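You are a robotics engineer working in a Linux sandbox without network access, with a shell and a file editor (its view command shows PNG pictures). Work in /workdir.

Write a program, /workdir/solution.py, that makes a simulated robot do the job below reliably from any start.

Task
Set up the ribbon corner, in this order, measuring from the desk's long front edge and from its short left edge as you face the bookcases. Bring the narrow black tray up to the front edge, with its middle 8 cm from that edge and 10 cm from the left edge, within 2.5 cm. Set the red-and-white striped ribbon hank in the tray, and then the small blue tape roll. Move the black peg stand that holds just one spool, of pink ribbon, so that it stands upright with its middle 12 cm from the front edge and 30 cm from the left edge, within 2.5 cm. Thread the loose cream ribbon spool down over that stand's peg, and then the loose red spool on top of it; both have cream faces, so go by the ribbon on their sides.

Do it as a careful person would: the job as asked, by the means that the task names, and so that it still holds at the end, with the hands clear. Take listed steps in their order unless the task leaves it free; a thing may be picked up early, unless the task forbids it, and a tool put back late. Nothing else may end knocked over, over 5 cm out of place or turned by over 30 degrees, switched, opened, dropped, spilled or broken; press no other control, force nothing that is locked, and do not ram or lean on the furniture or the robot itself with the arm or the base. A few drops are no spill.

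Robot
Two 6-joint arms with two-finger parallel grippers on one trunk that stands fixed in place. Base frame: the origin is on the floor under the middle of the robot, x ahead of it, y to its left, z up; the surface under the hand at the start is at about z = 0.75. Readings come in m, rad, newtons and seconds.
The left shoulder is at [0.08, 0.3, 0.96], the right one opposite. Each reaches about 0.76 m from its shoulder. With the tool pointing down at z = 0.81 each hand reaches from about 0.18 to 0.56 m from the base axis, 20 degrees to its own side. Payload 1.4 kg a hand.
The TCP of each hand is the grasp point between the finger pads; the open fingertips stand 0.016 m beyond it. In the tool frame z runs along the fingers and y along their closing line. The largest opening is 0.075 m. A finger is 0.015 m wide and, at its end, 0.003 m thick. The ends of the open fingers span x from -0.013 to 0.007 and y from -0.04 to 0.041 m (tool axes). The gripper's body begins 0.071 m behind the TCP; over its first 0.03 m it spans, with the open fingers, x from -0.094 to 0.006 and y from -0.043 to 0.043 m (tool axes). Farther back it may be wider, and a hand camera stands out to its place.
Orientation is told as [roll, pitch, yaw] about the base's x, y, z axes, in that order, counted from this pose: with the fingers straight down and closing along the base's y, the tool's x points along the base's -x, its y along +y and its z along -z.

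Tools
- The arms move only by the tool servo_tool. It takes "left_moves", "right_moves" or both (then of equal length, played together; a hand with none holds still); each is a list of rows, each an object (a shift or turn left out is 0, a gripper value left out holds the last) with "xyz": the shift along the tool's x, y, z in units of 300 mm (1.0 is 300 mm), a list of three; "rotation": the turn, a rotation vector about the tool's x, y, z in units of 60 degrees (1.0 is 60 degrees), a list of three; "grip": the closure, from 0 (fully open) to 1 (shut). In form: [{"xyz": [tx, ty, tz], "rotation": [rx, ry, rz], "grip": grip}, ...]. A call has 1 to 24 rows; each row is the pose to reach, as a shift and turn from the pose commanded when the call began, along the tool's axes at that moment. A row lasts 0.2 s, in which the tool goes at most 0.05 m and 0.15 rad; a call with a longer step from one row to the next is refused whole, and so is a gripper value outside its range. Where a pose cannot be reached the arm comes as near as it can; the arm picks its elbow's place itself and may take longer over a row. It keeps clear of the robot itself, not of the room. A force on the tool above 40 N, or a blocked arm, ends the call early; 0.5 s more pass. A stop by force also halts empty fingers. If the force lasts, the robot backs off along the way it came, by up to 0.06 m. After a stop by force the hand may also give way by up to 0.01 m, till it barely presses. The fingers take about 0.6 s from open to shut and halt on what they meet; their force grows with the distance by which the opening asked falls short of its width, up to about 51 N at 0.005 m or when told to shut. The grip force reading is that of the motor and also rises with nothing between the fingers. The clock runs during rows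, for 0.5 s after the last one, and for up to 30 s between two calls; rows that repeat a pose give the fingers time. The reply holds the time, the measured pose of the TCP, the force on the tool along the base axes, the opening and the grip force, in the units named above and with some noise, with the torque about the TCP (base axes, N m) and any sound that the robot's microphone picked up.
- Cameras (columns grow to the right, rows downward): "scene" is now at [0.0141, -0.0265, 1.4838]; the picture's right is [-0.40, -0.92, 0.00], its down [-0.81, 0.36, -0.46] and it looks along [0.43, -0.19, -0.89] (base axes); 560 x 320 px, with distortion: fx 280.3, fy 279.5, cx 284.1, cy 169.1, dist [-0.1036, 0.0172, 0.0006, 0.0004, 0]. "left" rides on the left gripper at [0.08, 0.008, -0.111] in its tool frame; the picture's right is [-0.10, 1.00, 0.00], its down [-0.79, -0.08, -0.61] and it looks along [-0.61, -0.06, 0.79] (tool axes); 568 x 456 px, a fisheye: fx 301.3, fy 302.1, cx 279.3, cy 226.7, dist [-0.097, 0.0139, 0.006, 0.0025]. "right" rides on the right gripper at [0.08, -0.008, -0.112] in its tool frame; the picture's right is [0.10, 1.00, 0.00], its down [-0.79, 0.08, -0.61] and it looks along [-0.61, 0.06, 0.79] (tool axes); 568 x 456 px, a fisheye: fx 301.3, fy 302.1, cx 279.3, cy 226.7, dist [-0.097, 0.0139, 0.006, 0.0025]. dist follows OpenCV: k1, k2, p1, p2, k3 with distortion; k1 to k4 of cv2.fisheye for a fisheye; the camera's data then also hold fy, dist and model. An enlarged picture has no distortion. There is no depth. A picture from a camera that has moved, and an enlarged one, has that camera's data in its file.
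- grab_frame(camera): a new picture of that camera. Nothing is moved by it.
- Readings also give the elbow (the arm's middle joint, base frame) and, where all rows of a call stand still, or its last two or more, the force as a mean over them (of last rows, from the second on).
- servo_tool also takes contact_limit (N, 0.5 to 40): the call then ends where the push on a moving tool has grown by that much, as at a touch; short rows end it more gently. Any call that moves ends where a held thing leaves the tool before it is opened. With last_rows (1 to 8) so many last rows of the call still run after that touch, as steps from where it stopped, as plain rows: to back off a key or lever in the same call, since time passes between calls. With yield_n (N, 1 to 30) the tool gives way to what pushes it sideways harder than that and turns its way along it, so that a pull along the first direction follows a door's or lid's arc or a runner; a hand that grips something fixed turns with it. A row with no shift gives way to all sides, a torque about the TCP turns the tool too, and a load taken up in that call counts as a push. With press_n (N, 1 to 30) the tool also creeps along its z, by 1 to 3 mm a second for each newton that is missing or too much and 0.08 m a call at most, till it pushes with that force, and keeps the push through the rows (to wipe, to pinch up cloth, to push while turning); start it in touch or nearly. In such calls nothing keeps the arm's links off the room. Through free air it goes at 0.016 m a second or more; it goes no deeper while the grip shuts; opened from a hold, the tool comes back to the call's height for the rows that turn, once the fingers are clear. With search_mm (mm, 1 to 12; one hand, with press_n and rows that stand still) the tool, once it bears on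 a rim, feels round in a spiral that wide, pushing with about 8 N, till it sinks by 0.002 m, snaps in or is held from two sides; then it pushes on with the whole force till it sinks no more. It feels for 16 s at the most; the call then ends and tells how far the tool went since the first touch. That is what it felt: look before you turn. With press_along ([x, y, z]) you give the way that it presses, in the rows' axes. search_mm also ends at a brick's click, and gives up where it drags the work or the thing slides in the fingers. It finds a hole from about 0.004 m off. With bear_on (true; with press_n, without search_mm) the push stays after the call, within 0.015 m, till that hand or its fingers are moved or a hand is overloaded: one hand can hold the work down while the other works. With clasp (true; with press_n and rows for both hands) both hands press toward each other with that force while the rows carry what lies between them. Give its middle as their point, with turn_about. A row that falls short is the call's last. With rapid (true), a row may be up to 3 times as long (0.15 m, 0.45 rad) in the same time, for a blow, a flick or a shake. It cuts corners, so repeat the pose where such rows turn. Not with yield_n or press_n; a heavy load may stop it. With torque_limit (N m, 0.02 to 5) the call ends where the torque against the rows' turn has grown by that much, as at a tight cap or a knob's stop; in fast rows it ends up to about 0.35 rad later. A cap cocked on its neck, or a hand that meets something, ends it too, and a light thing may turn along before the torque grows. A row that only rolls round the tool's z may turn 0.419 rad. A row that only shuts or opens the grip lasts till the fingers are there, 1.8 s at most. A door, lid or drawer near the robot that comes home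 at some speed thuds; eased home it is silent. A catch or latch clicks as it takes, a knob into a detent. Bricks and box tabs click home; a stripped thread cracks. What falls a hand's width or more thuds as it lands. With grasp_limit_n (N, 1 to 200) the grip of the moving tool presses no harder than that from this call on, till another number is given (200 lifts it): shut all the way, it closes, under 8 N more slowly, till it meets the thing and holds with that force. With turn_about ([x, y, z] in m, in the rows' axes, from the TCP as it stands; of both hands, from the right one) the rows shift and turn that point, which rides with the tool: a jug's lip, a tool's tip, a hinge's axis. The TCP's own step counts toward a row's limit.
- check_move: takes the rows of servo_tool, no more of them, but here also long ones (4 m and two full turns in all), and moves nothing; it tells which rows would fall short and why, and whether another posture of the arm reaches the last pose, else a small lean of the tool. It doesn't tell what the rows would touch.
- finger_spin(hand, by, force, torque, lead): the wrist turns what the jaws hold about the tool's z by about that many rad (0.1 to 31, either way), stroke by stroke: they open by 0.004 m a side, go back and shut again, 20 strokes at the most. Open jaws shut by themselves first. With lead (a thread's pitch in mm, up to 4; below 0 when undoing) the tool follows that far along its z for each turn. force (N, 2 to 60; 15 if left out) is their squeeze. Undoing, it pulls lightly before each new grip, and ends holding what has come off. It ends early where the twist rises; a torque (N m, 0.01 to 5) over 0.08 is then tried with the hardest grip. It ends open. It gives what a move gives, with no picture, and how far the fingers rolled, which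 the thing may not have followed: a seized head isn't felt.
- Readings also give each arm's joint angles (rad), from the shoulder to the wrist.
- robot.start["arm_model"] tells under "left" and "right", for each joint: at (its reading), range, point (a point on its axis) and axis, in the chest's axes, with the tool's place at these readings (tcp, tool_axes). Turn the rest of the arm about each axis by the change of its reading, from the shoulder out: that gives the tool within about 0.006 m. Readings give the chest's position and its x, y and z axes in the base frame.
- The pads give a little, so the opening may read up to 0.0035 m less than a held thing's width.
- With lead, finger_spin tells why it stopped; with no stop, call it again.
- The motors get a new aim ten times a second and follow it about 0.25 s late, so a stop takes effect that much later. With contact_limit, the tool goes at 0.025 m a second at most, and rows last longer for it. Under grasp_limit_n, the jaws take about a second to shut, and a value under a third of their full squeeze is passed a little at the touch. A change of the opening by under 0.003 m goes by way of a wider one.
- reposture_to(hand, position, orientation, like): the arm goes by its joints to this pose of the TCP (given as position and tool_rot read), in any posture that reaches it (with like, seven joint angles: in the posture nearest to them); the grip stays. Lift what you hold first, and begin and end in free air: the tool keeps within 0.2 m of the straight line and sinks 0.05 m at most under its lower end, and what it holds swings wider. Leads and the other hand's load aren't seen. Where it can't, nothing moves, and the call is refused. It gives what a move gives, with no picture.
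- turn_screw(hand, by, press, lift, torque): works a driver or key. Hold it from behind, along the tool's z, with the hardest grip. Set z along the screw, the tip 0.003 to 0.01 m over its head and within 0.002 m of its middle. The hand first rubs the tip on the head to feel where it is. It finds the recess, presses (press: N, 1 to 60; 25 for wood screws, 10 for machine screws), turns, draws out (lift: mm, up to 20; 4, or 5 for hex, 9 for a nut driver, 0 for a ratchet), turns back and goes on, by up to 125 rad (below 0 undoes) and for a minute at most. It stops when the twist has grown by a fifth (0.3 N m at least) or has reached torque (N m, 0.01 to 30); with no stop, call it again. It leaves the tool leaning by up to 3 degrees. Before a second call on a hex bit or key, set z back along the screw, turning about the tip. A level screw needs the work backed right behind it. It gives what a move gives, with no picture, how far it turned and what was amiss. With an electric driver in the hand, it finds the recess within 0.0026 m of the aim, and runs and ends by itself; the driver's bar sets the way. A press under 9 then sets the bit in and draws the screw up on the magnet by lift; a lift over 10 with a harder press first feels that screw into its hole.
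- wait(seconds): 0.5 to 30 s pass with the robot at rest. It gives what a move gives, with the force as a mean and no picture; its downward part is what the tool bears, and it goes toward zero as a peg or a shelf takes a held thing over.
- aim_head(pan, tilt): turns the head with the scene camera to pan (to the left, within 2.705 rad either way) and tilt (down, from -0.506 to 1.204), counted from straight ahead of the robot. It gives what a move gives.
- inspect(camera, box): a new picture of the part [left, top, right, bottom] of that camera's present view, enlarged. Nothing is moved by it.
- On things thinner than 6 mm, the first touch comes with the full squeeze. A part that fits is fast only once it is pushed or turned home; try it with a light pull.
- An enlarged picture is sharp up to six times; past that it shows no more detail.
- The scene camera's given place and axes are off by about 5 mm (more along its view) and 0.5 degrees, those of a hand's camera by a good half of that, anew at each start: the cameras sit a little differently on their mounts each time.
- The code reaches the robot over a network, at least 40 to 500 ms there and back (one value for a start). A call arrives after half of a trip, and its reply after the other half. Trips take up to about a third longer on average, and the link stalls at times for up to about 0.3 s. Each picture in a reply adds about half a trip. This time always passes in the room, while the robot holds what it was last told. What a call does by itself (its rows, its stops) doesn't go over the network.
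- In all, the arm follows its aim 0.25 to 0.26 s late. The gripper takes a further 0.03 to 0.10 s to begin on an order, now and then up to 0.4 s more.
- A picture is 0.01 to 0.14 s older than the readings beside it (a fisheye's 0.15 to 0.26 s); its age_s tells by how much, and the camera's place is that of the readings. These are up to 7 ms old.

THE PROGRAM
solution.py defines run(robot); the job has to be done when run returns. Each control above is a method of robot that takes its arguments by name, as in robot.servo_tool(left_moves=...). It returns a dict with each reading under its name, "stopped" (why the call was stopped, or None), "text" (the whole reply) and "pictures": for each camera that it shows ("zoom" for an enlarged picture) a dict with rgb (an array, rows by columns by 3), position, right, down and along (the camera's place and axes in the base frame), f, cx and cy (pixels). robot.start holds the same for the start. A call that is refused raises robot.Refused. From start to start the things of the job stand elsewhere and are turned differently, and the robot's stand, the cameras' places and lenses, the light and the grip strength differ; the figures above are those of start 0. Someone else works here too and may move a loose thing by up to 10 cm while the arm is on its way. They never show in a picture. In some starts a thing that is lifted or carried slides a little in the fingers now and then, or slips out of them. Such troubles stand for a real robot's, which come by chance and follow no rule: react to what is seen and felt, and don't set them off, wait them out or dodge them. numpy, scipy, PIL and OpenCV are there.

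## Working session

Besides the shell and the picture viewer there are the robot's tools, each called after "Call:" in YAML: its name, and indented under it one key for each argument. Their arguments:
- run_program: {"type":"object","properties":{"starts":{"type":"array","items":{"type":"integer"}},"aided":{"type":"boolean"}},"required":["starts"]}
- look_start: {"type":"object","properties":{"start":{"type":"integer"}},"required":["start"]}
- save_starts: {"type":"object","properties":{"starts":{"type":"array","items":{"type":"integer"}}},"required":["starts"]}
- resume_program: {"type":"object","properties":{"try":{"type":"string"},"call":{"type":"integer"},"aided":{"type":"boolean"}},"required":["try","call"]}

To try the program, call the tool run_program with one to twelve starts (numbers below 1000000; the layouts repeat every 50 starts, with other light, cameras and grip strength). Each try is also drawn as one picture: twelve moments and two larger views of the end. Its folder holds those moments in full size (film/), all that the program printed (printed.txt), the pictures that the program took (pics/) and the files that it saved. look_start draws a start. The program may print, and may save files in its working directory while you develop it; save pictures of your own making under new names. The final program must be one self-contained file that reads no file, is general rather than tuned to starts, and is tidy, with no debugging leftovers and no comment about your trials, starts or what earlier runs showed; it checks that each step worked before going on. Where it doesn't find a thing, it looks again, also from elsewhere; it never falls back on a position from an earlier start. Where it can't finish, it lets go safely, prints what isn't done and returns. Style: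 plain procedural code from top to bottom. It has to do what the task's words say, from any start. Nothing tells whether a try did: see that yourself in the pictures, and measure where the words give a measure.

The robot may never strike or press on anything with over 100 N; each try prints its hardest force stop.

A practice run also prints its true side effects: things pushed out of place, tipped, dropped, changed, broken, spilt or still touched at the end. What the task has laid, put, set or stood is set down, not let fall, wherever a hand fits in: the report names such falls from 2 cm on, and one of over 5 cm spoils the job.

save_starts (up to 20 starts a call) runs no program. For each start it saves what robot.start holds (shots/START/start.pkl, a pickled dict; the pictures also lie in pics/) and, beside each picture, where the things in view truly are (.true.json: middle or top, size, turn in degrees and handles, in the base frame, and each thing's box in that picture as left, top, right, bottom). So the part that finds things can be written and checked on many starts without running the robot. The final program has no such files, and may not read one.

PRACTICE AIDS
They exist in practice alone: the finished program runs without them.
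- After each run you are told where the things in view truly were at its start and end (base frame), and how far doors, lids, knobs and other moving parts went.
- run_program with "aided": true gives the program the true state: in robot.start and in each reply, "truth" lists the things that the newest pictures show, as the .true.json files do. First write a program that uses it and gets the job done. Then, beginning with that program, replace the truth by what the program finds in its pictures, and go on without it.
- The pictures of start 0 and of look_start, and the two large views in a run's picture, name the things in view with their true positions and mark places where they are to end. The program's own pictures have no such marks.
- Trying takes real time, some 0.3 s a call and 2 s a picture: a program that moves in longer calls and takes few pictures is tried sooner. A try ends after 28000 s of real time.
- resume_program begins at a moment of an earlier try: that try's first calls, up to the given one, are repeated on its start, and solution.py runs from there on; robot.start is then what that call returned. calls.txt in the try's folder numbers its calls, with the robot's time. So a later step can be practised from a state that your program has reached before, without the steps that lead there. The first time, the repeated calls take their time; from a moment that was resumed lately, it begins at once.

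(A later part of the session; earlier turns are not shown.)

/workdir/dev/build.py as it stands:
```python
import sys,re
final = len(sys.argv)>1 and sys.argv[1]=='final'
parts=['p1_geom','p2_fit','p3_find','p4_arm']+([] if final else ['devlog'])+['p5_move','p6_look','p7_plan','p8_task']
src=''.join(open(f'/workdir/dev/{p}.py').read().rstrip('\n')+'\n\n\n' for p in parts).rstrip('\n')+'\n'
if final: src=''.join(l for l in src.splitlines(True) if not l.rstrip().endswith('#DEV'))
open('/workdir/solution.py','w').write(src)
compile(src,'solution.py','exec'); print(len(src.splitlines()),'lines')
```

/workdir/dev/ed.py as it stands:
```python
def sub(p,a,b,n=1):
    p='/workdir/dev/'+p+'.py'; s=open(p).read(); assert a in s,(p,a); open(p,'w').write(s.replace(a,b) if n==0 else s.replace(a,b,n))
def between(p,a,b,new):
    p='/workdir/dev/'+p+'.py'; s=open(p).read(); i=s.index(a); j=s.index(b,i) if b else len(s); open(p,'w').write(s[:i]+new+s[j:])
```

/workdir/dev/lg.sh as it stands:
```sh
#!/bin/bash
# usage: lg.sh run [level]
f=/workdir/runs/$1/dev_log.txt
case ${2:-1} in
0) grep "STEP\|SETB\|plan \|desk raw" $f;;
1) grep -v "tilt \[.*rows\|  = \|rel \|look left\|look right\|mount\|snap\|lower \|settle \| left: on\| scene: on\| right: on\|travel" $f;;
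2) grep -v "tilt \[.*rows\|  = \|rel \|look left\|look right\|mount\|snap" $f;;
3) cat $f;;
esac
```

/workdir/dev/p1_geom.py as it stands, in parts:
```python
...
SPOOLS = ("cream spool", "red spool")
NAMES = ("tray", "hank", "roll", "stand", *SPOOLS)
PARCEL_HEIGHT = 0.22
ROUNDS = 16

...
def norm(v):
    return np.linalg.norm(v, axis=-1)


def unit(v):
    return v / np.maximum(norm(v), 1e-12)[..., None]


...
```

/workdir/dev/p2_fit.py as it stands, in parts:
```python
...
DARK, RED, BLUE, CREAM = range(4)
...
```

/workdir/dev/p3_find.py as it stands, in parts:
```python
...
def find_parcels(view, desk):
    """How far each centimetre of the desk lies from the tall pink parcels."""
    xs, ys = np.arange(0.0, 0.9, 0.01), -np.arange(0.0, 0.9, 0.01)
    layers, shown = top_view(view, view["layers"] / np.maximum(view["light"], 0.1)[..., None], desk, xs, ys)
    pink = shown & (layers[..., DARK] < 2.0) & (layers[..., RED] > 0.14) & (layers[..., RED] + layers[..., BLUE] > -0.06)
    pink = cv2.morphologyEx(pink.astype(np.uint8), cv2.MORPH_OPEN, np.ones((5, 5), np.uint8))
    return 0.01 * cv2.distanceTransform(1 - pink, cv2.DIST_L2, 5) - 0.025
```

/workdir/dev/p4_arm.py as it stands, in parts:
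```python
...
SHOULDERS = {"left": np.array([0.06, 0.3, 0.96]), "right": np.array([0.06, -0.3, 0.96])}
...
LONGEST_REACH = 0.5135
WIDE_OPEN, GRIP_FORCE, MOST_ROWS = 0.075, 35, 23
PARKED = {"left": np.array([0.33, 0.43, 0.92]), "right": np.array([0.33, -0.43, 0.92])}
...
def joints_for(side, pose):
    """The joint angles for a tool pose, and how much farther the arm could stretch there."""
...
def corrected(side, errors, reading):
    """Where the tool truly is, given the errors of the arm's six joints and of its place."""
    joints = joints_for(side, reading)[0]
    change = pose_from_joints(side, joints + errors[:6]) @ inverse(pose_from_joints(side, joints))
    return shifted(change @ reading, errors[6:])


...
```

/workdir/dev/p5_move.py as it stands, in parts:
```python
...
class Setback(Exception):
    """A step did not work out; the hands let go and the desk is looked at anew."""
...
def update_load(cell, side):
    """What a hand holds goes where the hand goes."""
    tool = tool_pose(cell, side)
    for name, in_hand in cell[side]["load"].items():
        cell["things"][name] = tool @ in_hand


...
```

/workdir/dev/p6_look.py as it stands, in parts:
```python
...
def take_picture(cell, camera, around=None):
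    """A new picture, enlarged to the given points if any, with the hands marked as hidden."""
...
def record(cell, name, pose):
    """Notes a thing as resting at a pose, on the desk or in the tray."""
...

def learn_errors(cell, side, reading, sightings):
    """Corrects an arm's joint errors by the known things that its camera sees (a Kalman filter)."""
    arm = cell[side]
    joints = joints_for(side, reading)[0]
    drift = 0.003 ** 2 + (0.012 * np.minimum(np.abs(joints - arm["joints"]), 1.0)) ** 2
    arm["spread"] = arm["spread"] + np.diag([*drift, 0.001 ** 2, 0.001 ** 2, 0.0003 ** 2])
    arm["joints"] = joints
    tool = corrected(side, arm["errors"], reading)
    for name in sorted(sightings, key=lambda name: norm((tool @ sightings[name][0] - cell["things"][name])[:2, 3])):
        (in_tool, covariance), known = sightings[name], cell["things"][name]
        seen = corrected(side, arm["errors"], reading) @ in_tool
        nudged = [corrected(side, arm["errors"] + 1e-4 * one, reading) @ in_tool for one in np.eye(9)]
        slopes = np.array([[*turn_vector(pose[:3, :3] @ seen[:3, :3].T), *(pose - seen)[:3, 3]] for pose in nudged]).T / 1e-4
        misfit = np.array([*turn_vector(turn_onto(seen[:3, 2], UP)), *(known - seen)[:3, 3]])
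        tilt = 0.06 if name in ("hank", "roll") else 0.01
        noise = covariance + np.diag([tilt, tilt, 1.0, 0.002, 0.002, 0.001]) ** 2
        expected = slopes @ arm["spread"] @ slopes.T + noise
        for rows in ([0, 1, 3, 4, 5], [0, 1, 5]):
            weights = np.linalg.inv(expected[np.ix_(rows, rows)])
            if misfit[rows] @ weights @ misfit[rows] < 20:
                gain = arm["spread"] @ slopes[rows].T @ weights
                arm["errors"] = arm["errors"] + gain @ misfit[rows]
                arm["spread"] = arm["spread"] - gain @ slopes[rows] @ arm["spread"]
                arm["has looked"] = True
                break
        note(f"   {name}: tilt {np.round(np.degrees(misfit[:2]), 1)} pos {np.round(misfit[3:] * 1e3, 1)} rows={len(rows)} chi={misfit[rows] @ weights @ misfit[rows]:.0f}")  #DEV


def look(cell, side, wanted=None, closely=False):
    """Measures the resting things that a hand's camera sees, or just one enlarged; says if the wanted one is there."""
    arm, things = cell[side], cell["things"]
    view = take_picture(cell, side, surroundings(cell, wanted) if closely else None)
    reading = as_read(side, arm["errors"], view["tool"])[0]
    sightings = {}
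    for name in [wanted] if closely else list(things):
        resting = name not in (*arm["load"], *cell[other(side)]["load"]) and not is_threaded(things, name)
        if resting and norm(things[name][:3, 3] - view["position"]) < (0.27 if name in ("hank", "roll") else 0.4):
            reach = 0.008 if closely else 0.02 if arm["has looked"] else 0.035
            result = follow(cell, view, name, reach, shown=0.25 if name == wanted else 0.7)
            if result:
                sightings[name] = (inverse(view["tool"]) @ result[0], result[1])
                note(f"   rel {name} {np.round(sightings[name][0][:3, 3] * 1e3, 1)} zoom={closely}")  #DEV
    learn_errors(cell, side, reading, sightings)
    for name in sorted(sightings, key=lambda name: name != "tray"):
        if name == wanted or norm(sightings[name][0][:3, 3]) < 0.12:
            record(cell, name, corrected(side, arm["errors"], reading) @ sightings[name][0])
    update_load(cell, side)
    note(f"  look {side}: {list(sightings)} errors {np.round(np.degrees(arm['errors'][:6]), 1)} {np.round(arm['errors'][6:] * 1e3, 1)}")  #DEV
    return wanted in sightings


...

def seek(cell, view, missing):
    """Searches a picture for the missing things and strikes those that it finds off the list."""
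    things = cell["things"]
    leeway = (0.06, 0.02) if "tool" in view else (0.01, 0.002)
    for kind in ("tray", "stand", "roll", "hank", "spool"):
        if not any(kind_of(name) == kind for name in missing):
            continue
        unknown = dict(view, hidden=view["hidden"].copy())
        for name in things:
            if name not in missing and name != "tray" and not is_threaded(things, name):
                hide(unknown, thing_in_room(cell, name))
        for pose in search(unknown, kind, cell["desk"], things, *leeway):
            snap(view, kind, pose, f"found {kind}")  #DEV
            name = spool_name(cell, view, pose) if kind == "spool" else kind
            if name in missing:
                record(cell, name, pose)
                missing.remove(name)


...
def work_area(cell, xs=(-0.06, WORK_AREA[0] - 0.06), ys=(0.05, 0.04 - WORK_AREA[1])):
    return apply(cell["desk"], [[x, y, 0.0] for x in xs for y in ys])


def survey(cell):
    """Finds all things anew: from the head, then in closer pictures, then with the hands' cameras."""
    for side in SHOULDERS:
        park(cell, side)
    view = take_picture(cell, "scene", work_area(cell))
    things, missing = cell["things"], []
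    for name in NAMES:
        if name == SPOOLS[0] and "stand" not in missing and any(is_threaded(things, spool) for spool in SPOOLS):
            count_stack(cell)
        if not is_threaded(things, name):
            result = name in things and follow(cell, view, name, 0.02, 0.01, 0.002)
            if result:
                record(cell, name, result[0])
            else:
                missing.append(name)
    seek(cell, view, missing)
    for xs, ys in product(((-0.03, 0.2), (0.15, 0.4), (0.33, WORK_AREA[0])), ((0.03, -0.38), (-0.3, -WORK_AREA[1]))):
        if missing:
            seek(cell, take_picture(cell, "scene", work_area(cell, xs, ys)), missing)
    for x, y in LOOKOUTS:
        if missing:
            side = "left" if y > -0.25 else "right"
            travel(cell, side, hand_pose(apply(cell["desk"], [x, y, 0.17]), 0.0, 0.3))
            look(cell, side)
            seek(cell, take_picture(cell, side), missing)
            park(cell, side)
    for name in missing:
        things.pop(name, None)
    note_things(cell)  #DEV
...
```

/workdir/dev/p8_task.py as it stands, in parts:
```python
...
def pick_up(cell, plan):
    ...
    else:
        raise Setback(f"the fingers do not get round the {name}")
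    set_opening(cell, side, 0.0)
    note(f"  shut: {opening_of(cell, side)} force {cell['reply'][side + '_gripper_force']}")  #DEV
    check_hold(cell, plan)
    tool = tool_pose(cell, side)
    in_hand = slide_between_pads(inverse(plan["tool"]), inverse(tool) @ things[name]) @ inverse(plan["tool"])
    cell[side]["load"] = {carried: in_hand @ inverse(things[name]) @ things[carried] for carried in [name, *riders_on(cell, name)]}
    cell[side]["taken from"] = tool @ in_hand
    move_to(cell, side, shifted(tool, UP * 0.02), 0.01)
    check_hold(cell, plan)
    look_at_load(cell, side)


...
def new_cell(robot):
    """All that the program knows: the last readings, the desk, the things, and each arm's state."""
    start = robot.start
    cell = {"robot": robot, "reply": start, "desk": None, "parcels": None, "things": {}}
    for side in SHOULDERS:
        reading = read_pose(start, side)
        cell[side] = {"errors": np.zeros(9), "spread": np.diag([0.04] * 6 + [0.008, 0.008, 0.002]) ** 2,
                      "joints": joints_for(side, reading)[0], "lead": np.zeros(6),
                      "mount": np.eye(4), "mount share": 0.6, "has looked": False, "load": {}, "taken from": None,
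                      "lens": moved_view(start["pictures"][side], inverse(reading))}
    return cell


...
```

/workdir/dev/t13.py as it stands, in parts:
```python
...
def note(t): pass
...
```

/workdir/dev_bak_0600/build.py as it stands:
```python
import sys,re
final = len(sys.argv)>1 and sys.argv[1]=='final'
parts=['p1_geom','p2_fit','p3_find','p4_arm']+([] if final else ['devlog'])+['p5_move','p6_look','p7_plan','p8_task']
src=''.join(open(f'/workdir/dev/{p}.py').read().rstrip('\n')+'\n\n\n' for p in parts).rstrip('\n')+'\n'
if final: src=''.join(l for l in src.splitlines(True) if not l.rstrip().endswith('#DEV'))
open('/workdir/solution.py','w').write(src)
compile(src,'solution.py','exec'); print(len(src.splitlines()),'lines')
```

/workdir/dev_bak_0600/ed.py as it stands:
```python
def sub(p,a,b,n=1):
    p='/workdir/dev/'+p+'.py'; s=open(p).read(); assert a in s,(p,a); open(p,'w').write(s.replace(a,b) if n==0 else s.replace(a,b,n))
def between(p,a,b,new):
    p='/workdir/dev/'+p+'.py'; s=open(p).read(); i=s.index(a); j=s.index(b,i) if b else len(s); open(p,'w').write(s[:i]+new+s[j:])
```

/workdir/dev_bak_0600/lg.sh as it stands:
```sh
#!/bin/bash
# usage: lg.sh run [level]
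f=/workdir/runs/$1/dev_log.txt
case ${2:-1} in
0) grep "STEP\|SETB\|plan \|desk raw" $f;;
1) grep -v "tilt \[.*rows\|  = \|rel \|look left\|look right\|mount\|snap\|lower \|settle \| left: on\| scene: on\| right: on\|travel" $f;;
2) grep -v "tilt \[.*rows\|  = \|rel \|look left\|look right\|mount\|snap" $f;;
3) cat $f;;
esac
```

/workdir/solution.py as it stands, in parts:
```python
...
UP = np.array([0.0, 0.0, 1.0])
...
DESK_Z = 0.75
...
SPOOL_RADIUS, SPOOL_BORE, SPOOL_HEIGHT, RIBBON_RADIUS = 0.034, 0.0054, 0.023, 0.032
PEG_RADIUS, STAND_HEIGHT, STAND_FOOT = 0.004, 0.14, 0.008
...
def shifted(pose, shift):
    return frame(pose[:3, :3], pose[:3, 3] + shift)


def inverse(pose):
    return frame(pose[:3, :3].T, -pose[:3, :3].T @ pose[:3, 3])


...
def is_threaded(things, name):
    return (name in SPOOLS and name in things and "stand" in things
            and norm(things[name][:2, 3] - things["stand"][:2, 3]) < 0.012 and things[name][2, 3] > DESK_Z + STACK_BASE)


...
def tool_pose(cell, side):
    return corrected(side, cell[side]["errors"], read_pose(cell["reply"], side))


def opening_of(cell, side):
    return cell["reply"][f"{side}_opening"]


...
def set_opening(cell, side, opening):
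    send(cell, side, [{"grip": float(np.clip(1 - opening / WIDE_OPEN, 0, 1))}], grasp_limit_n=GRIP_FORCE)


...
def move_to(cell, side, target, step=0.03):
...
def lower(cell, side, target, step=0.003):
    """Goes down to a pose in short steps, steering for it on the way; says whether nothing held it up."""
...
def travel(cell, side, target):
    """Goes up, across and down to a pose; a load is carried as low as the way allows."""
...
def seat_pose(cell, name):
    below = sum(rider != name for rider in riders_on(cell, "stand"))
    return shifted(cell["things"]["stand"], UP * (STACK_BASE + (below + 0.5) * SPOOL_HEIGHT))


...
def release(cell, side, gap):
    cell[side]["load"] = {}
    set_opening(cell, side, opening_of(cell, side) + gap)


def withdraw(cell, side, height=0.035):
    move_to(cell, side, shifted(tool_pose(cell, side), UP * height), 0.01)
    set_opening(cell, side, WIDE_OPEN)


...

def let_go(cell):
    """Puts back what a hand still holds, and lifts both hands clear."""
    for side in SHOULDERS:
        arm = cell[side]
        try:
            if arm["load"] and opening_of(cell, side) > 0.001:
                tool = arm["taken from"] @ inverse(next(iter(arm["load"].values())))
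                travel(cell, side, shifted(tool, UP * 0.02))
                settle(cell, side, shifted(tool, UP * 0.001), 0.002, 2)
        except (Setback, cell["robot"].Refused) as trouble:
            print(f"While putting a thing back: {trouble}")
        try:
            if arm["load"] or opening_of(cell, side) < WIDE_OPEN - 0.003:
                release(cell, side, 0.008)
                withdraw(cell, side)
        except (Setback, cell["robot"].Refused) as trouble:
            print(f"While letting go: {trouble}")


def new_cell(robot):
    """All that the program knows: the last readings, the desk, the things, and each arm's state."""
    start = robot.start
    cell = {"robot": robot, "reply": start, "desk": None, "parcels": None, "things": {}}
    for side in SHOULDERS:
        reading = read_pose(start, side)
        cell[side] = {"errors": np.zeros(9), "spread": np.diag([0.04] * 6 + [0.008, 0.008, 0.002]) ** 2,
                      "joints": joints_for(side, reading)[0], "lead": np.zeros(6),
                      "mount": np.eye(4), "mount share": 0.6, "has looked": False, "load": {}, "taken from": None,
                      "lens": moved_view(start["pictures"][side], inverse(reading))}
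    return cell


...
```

View /workdir/view/a.png

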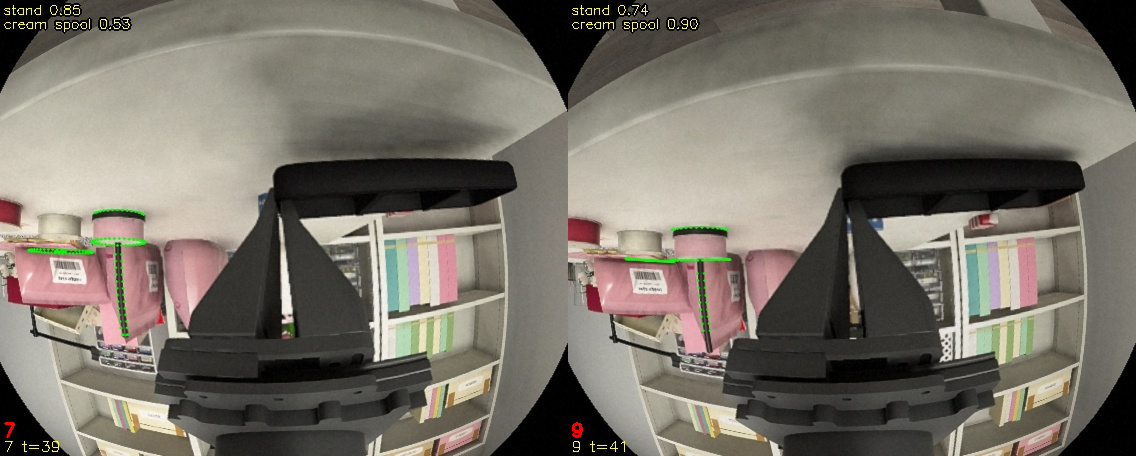

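```bash
cd /workdir && cat > /tmp/e1.py <<'EOF'
exec(open('dev/ed.py').read())
sub('p3_find','''    pink = shown & (layers[..., DARK] < 2.0) & (layers[..., RED] > 0.14) & (layers[..., RED] + layers[..., BLUE] > -0.06)
    pink = cv2.morphologyEx(pink.astype(np.uint8), cv2.MORPH_OPEN, np.ones((5, 5), np.uint8))
    return 0.01 * cv2.distanceTransform(1 - pink, cv2.DIST_L2, 5) - 0.025''',
'''    pink = shown & (layers[..., DARK] < 2.0) & (layers[..., RED] > 0.14) & (layers[..., RED] + layers[..., BLUE] > -0.06)
    pink = cv2.morphologyEx(pink.astype(np.uint8), cv2.MORPH_OPEN, np.ones((5, 5), np.uint8))
    _, patches, sizes, _ = cv2.connectedComponentsWithStats(pink)
    pink[sizes[patches, cv2.CC_STAT_AREA] < 90] = 0
    return 0.01 * cv2.distanceTransform(1 - pink, cv2.DIST_L2, 5) - 0.025''')
sub('p4_arm','''WIDE_OPEN, GRIP_FORCE''','''FIRST_SPREAD = np.diag([0.04] * 6 + [0.008, 0.008, 0.002]) ** 2
WIDE_OPEN, GRIP_FORCE''')
sub('p6_look','''    """Corrects an arm's joint errors by the known things that its camera sees (a Kalman filter)."""
    arm = cell[side]
''','''    """Corrects an arm's errors by the known things that its camera sees (a Kalman filter); returns those in place."""
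    arm, in_place = cell[side], []
''')
sub('p6_look','''                arm["has looked"] = True
                break
''','''                arm["has looked"] = True
                in_place += [name] if len(rows) == 5 else []
                break
''')
sub('p6_look','''chi={misfit[rows] @ weights @ misfit[rows]:.0f}")  #DEV
''','''chi={misfit[rows] @ weights @ misfit[rows]:.0f}")  #DEV
    return in_place


def review_errors(cell, believed):
    """What the arms have learnt since the last survey stands only if the things are where they were believed to be."""
    agreed = all(norm((pose - believed[name])[:2, 3]) < 0.014 for name, pose in cell["things"].items() if name in believed)
    note(f"REVIEW agreed={agreed} {[(name, int(1e3 * norm((pose - believed[name])[:2, 3]))) for name, pose in cell['things'].items() if name in believed and norm((pose - believed[name])[:2, 3]) > 0.003]}")  #DEV
    for side in SHOULDERS:
        arm = cell[side]
        if not agreed:
            arm.update(arm["confirmed"], spread=arm["confirmed"]["spread"] + FIRST_SPREAD / 9)
        arm["confirmed"] = {key: arm[key] for key in ("errors", "spread", "has looked")}


def is_landmark(cell, view, name):
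    """Whether a thing is near enough, and a spool seen steeply enough, for a hand's camera to measure it."""
    to_eye = view["position"] - cell["things"][name][:3, 3]
    return norm(to_eye) < (0.27 if name in ("hank", "roll") else 0.4) and (name not in SPOOLS or unit(to_eye)[2] > 0.3)
''')
sub('p6_look','''        if resting and norm(things[name][:3, 3] - view["position"]) < (0.27 if name in ("hank", "roll") else 0.4):
''','''        if name == wanted or (resting and is_landmark(cell, view, name)):
''')
sub('p6_look','''    learn_errors(cell, side, reading, sightings)
    for name in sorted(sightings, key=lambda name: name != "tray"):
        if name == wanted or norm(sightings[name][0][:3, 3]) < 0.12:
            record(cell, name, corrected(side, arm["errors"], reading) @ sightings[name][0])
    update_load(cell, side)
    note(f"  look {side}: {list(sightings)} errors {np.round(np.degrees(arm['errors'][:6]), 1)} {np.round(arm['errors'][6:] * 1e3, 1)}")  #DEV
''','''    in_place = learn_errors(cell, side, reading, sightings)
    tool = corrected(side, arm["errors"], reading)
    for name in sorted(sightings, key=lambda name: name != "tray"):
        if name == wanted or norm(sightings[name][0][:3, 3]) < 0.12:
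            record(cell, name, tool @ sightings[name][0])
    update_load(cell, side)
    note(f"  look {side}: {list(sightings)} shift {1e3 * norm((tool - view['tool'])[:3, 3]):.0f} errors {np.round(np.degrees(arm['errors'][:6]), 1)} {np.round(arm['errors'][6:] * 1e3, 1)}")  #DEV
    if len(in_place) == 1 and norm((tool - view["tool"])[:3, 3]) > 0.025:
        raise Setback(f"the {in_place[0]} may have been moved")
''')
sub('p6_look','''    things, missing = cell["things"], []
    for name in NAMES:''','''    things, believed, missing = cell["things"], dict(cell["things"]), []
    for name in NAMES:''')
sub('p6_look','''    seek(cell, view, missing)
    for xs, ys in''','''    seek(cell, view, missing)
    review_errors(cell, believed)
    for xs, ys in''')
sub('p6_look','''    review_errors(cell, believed)
    for xs, ys in''','''    for xs, ys in''')
sub('p6_look','''            seek(cell, take_picture(cell, "scene", work_area(cell, xs, ys)), missing)
''','''            seek(cell, take_picture(cell, "scene", work_area(cell, xs, ys)), missing)
    review_errors(cell, believed)
''')
sub('p8_task','''        cell[side] = {"errors": np.zeros(9), "spread": np.diag([0.04] * 6 + [0.008, 0.008, 0.002]) ** 2,
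                      "joints": joints_for(side, reading)[0], "lead": np.zeros(6),
                      "mount": np.eye(4), "mount share": 0.6, "has looked": False, "load": {}, "taken from": None,''',
'''        cell[side] = {"errors": np.zeros(9), "spread": FIRST_SPREAD, "has looked": False, "confirmed": None,
                      "joints": joints_for(side, reading)[0], "lead": np.zeros(6),
                      "mount": np.eye(4), "mount share": 0.6, "load": {}, "taken from": None,''')
sub('p1_geom','ROUNDS = 16','ROUNDS = 22')
EOF
python3 /tmp/e1.py && python3 dev/build.py && sed -i 's/STEP\\|SETB\\|plan /STEP\\|SETB\\|REVIEW\\|plan /' dev/lg.sh && dev/lg.sh 028_start86 0; grep -B25 -A25 "SETBACK" runs/028_start86/dev_log.txt | cut -c1-200; for r in runs/02[78]_*; do for s in left right; do grep -B8 -m1 "look $s: \['" $r/dev_log.txt | grep "tilt" | head -3 | sed "s|^|$r $s|"; done; done | cut -c1-140
```

```text
1719 lines
   7.2 desk raw [0.3279 0.2494] 0.004 closer (array([0.32 , 0.249]), np.float64(0.0))
   7.2 STEP tray
   7.2  plan tray: cost 1.04 left pick [0.65  0.172 0.774 0.009 0.663 0.   ] place [ 0.396  0.215  0.774 -0.     0.663  0.   ] width 0.0025
  46.8 STEP hank
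  46.8  plan hank: cost 0.46 left pick [0.576 0.157 0.773 0.631 0.489 0.   ] place [ 0.406  0.148  0.777 -1.554  0.489  0.   ] width 0.047
  93.2 STEP roll
  93.2  plan roll: cost 0.52 right pick [0.552 0.017 0.77  1.047 0.663 0.   ] place [0.412 0.097 0.774 1.591 0.663 0.   ] width 0.036
 136.0 STEP stand
 136.0  plan stand: cost 0.51 right pick [ 0.602 -0.071  0.872  0.262  0.663  0.   ] place [ 0.436 -0.052  0.872  0.262  0.663  0.   ] width 0.008
 181.2 STEP cream spool
 181.2  plan cream spool: cost 3.22 right pick [ 0.568 -0.189  0.77  -1.833 -0.35   0.   ] place [ 0.44  -0.05   0.801 -1.309 -0.35   0.   ] width 0.068
 217.0 SETBACK the right hand was stopped: stopped in row 9 (right hand): the held thing left the tool; the commanded pose is now the measured one
 238.4 STEP cream spool
 238.4  plan cream spool: cost 2.90 right pick [ 0.561 -0.181  0.77  -1.571 -0.35   0.   ] place [ 0.44  -0.05   0.801 -1.309 -0.35   0.   ] width 0.068
 332.6 STEP red spool
 332.6  plan red spool: cost 3.07 right pick [ 0.372 -0.187  0.77  -1.309 -0.35   0.   ] place [ 0.44  -0.05   0.824 -1.309 -0.35   0.   ] width 0.068
 202.7     snap 49 cream spool 0.97
 202.7    rel cream spool [-10.9   0.4  30.1] zoom=False
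 202.7    cream spool: tilt [-0.3  0.6] pos [-0.  -0.4 -2. ] rows=5 chi=1
 202.7    red spool: tilt [ 0.3 -0.9] pos [1.8 0.3 0.8] rows=5 chi=2
 202.7   look right: ['red spool', 'cream spool'] errors [ 0.6 -0.5  1.1  0.3 -2.4 -2.8] [-1.6  0.4 -0.4]
 202.7   over rim: miss [ 0.3 -0.7 -1.5]
 202.7   lower right off=[0.8 0.  8.5] F=[4.4, -0.1, -1.9]
 203.8   lower right off=[2.  0.6 8.6] F=[4.4, -0.2, -1.3]
 204.8   lower right off=[ 2.7 -0.4  6.9] F=[0.1, 0.7, 1.7]
 205.7   lower right off=[-0.8  0.4  1.6] F=[1.2, 0.3, 0.7]
 206.7   lower right off=[-0.8 -0.2 -1.3] F=[2.5, 0.3, -0.1]
 206.7   lower right off=[-0.8 -0.2 12.7] F=[2.5, 0.3, -0.1]
 207.7   lower right off=[ 0.2  0.5 11. ] F=[0.2, -0.3, 2.8]
 208.6   lower right off=[ 0.3 -0.6  7.9] F=[-0.9, 0.8, 2.7]
 209.6   lower right off=[-1.9  1.   0.3] F=[3.0, -1.5, 0.6]
 211.5   settle right n=2 miss=[ 0.1 -1.1  0.1] twist=0.2
 211.5     snap 50 cream spool 1.00
 211.5    rel cream spool [-3.3  0.7  8.8] zoom=True
 211.5    cream spool: tilt [0.2 0.1] pos [ 0.4 -0.7  0.5] rows=5 chi=0
 211.5   look right: ['cream spool'] errors [ 0.6 -0.6  1.1  0.3 -2.3 -2.8] [-1.5  0.3 -0.4]
 211.5   at grip: seen=True miss [-0.5 -0.2  0.1]
 212.8   shut: 0.0652 force 34.6
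 214.2     snap 51 cream spool 0.98
 214.2    in hand cream spool: [-0.5  0.  -0.1] rot [ 0.  -0.1  0. ] at [-2.4  0.1  8. ]
 214.2  travel right to [ 0.44  -0.05   0.932 -1.309 -0.352  0.   ] z=0.932 stops=2 cost=0.19
 217.0 SETBACK the right hand was stopped: stopped in row 9 (right hand): the held thing left the tool; the commanded pose is now the measured one
 217.0  travel right to [ 0.567 -0.189  0.79  -1.83  -0.352 -0.005] z=0.937 stops=2 cost=0.00
 221.7   settle right n=2 miss=[ -3.4  -2.  -14.5] twist=2.1
 225.6  travel left to [ 0.33  0.43  0.92 -0.   -0.    0.  ] z=0.997 stops=2 cost=0.37
 231.4  travel right to [ 0.33 -0.43  0.92 -0.   -0.    0.  ] z=0.920 stops=2 cost=0.34
 238.4     snap 52 tray 1.00
 238.4     snap 52 hank 0.95
 238.4     snap 52 roll 0.83
 238.4     snap 52 stand 0.99
 238.4     snap 52 cream spool 0.81
 238.4     snap 52 red spool 1.00
 238.4   = tray [0.4119 0.146  0.7582] yaw 1.5 rel [ 0.0919 -0.103 ]
 238.4   = stand [ 0.4402 -0.0495  0.75  ] yaw 0.0 rel [ 0.1202 -0.2985]
 238.4   = roll [0.414  0.1027 0.7621] yaw 0.0 rel [ 0.094  -0.1463]
 238.4   = hank [0.4109 0.1475 0.7615] yaw -178.9 rel [ 0.0909 -0.1015]
 238.4   = red spool [ 0.3719 -0.1862  0.7615] yaw 0.0 rel [ 0.0519 -0.4352]
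 238.4   = cream spool [ 0.5609 -0.1806  0.7615] yaw 0.0 rel [ 0.2409 -0.4296]
 238.4 STEP cream spool
 238.4  plan cream spool: cost 2.90 right pick [ 0.561 -0.181  0.77  -1.571 -0.35   0.   ] place [ 0.44  -0.05   0.801 -1.309 -0.35   0.   ] width 0.068
 238.4  travel left to [ 0.4    0.068  0.992 -1.309  0.785  0.   ] z=0.992 stops=2 cost=0.37
 244.6     snap 53 stand 0.96
 244.6    rel stand [ 77.8   4.5 262.2] zoom=False
 244.6    stand: tilt [0.4 0.2] pos [2.2 1.9 0.6] rows=5 chi=1
 244.6   look left: ['stand'] errors [ 1.   0.3 -0.4  2.  -1.2  0. ] [-6.4  1.7  0.2]
 244.6     snap 54 peg 0.95
 244.6     snap 55 peg 1.00
runs/027_start11 left  16.4    tray: tilt [0.6 2.3] pos [ 15.8   4.2 -10.5] rows=5 chi=7
runs/027_start11 right 773.0    stand: tilt [-2.6  1.2] pos [  7.8 -13.5  -6.4] rows=5 chi=3
runs/027_start13 left  16.9    tray: tilt [ 1.1 -0.1] pos [-4.1  8.5 -3.2] rows=5 chi=1
runs/027_start13 right 163.6    red spool: tilt [-0.5 -3. ] pos [-4.6  0.9  3.8] rows=5 chi=3
runs/027_start25 left  17.9    red spool: tilt [-1.6 -0.8] pos [-15.4  -3.8  22.9] rows=5 chi=3
runs/027_start25 right 184.1    stand: tilt [-0.3  0.3] pos [-5.8  5.4 -0.3] rows=5 chi=0
runs/027_start30 left  15.1    hank: tilt [0. 0.] pos [ 11.7 -11.6   5.2] rows=5 chi=1
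runs/027_start30 left  15.1    tray: tilt [-1.3  0.2] pos [11.3  1.4  1.3] rows=5 chi=2
runs/027_start30 right 157.4    stand: tilt [ 1.2 -5.1] pos [20.8  1.3  2. ] rows=5 chi=3
runs/027_start31 left  15.0    stand: tilt [-1.6 -3.6] pos [ 9.4  1.4 18.8] rows=5 chi=4
runs/027_start31 left  15.0    tray: tilt [-1.3 -0.2] pos [ 1.6 -2.8 -4. ] rows=5 chi=4
runs/027_start31 left  15.0    roll: tilt [ 0.6 -0.8] pos [-0.6 -3.1 -2.9] rows=5 chi=3
runs/027_start31 right 248.5    stand: tilt [-1.2  0.1] pos [ 6.6  2.5 -1.7] rows=5 chi=2
runs/027_start34 left  18.0    tray: tilt [-3.  -0.1] pos [ 5.5 11.5 -5.2] rows=5 chi=2
runs/027_start34 left  18.0    stand: tilt [-4.6 -0.3] pos [-1.3  7.  14.3] rows=3 chi=32
runs/027_start34 right 169.6    stand: tilt [-1.   1.5] pos [ 5.5  2.3 -3.5] rows=5 chi=3
runs/027_start36 left  14.8    tray: tilt [-0.8  2.2] pos [-14.8   6.3  -5.9] rows=5 chi=1
runs/027_start36 right 179.0    stand: tilt [-0.6  1.1] pos [-9.1  0.4 -1.7] rows=5 chi=0
runs/027_start8 left  15.4    tray: tilt [0.2 3.2] pos [-13.2   9.   -9.6] rows=5 chi=1
runs/027_start8 right 412.3    stand: tilt [-1.3 -1.5] pos [3.5 3.1 1.6] rows=5 chi=1
runs/028_start5 left  18.1    tray: tilt [ 2.2 -2. ] pos [0.5 1.3 3. ] rows=5 chi=2
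runs/028_start5 right 207.1    stand: tilt [-1.  -0.8] pos [ 8.3 -8.6  1. ] rows=5 chi=0
runs/028_start58 left  14.8    tray: tilt [1.  6.8] pos [-22.1   5.9 -31. ] rows=5 chi=4
runs/028_start58 right 123.2    roll: tilt [ 0.6 -1.6] pos [ 9.7 -3.7 -0.6] rows=5 chi=0
runs/028_start58 right 123.2    tray: tilt [-1.  -0.7] pos [ 0.7  1.8 -3.8] rows=5 chi=2
runs/028_start61 left  17.9    tray: tilt [ 0.9 -0. ] pos [-17.1 -56.5 -15.1] rows=5 chi=6
runs/028_start75 left  16.0    stand: tilt [-2.7 -2.6] pos [ -0.7 -13.3  10.8] rows=5 chi=4
runs/028_start75 left  16.0    tray: tilt [-2.   0.1] pos [-1.2 -0.7 -1.9] rows=5 chi=3
runs/028_start75 right 104.4    tray: tilt [-0.2  0.1] pos [-1.4 -2.4 -3.5] rows=5 chi=0
runs/028_start75 right 104.4    roll: tilt [ 1.1 -0.5] pos [-2.7  0.5  0.5] rows=5 chi=1
runs/028_start84 left  19.3    tray: tilt [-2.6  0.2] pos [-2.6 -2.9 -7.3] rows=5 chi=1
runs/028_start86 left  14.7    tray: tilt [ 0.4 -2.4] pos [-11.7  -3.  -11. ] rows=5 chi=8
runs/028_start86 right  97.8    tray: tilt [-0.9  1.2] pos [-7.1  1.5 -2.1] rows=5 chi=0
runs/028_start86 right  97.8    roll: tilt [ 0.9 -0. ] pos [-7.5 -6.7  0.3] rows=5 chi=3
```

```bash
cd /workdir && cat > /tmp/e2.py <<'EOF'
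exec(open('dev/ed.py').read())
between('p8_task','def let_go(cell):','def new_cell(robot):','''def put_back(cell, side):
    """Feels whether a hand still has its load, and if so takes it off the peg and back to where it lay."""
    arm, things = cell[side], cell["things"]
    if not arm["load"]:
        return
    name, in_hand = next(iter(arm["load"].items()))
    set_opening(cell, side, 0.0)
    if opening_of(cell, side) < 0.001:
        lost, arm["load"] = arm["load"], {}
        if is_threaded(things, name):
            things[name] = seat_pose(cell, name)
        else:
            cell["things"] = {thing: pose for thing, pose in things.items() if thing not in lost}
        return
    if is_threaded(things, name):
        rise = max(DESK_Z + STAND_HEIGHT + SPOOL_HEIGHT - things[name][2, 3], 0.0)
        move_to(cell, side, shifted(tool_pose(cell, side), UP * rise), 0.008)
    tool = arm["taken from"] @ inverse(in_hand)
    travel(cell, side, shifted(tool, UP * 0.02))
    lower(cell, side, tool, 0.005)


def open_hand(cell, side):
    if cell[side]["load"] or opening_of(cell, side) < WIDE_OPEN - 0.003:
        release(cell, side, 0.008)
        withdraw(cell, side)


def let_go(cell):
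    """Puts back what a hand still holds, and lifts it clear."""
    for side, action in product(SHOULDERS, (put_back, open_hand)):
        try:
            action(cell, side)
        except (Setback, cell["robot"].Refused) as trouble:
            print(f"While letting go: {trouble}")


''')
EOF
cat dev/ed.py; python3 /tmp/e2.py && python3 dev/build.py && grep -n "def new_cell" solution.py && python3 -c "import ast;ast.parse(open('solution.py').read())" && sed -n '/^def let_go/,/^def run/p' solution.py
```

```text
def sub(p,a,b,n=1):
    p='/workdir/dev/'+p+'.py'; s=open(p).read(); assert a in s,(p,a); open(p,'w').write(s.replace(a,b) if n==0 else s.replace(a,b,n))
def between(p,a,b,new):
    p='/workdir/dev/'+p+'.py'; s=open(p).read(); i=s.index(a); j=s.index(b,i) if b else len(s); open(p,'w').write(s[:i]+new+s[j:])
1737 lines
1704:def new_cell(robot):
def let_go(cell):
    """Puts back what a hand still holds, and lifts it clear."""
    for side, action in product(SHOULDERS, (put_back, open_hand)):
        try:
            action(cell, side)
        except (Setback, cell["robot"].Refused) as trouble:
            print(f"While letting go: {trouble}")


def new_cell(robot):
    """All that the program knows: the last readings, the desk, the things, and each arm's state."""
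    start = robot.start
    cell = {"robot": robot, "reply": start, "desk": None, "parcels": None, "things": {}}
    for side in SHOULDERS:
        reading = read_pose(start, side)
        cell[side] = {"errors": np.zeros(9), "spread": FIRST_SPREAD, "has looked": False, "confirmed": None,
                      "joints": joints_for(side, reading)[0], "lead": np.zeros(6),
                      "mount": np.eye(4), "mount share": 0.6, "load": {}, "taken from": None,
                      "lens": moved_view(start["pictures"][side], inverse(reading))}
    return cell


def run(robot):
```

```bash
cd /workdir && cat > /tmp/e3.py <<'EOF'
exec(open('dev/ed.py').read())
sub('p8_task','''    if opening_of(cell, side) < 0.001:
        lost,''','''    if opening_of(cell, side) < 0.4 * arm["load width"]:
        lost,''')
sub('p8_task','''    cell[side]["taken from"] = tool @ in_hand
''','''    cell[side].update({"load width": plan["width"], "taken from": tool @ in_hand})
''')
sub('p8_task','''"load": {}, "taken from": None,''','''"load": {}, "load width": None, "taken from": None,''')
EOF
python3 /tmp/e3.py && python3 dev/build.py && python3 dev/t13.py 34 35
```

```text
1737 lines
34 7 tray:l p38 y-0>-0 c1.0|hank:l p28 y2>-0 c1.3*|hank:l p15 y-90>-90 c0.1|roll:l p38 y-90>-90 c0.5|stand:r p28 y15>15 c0.2|cream:r p-20 y-90>-75 c2.8|red s:r p-20 y-75>-75 c3.2 1s
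```

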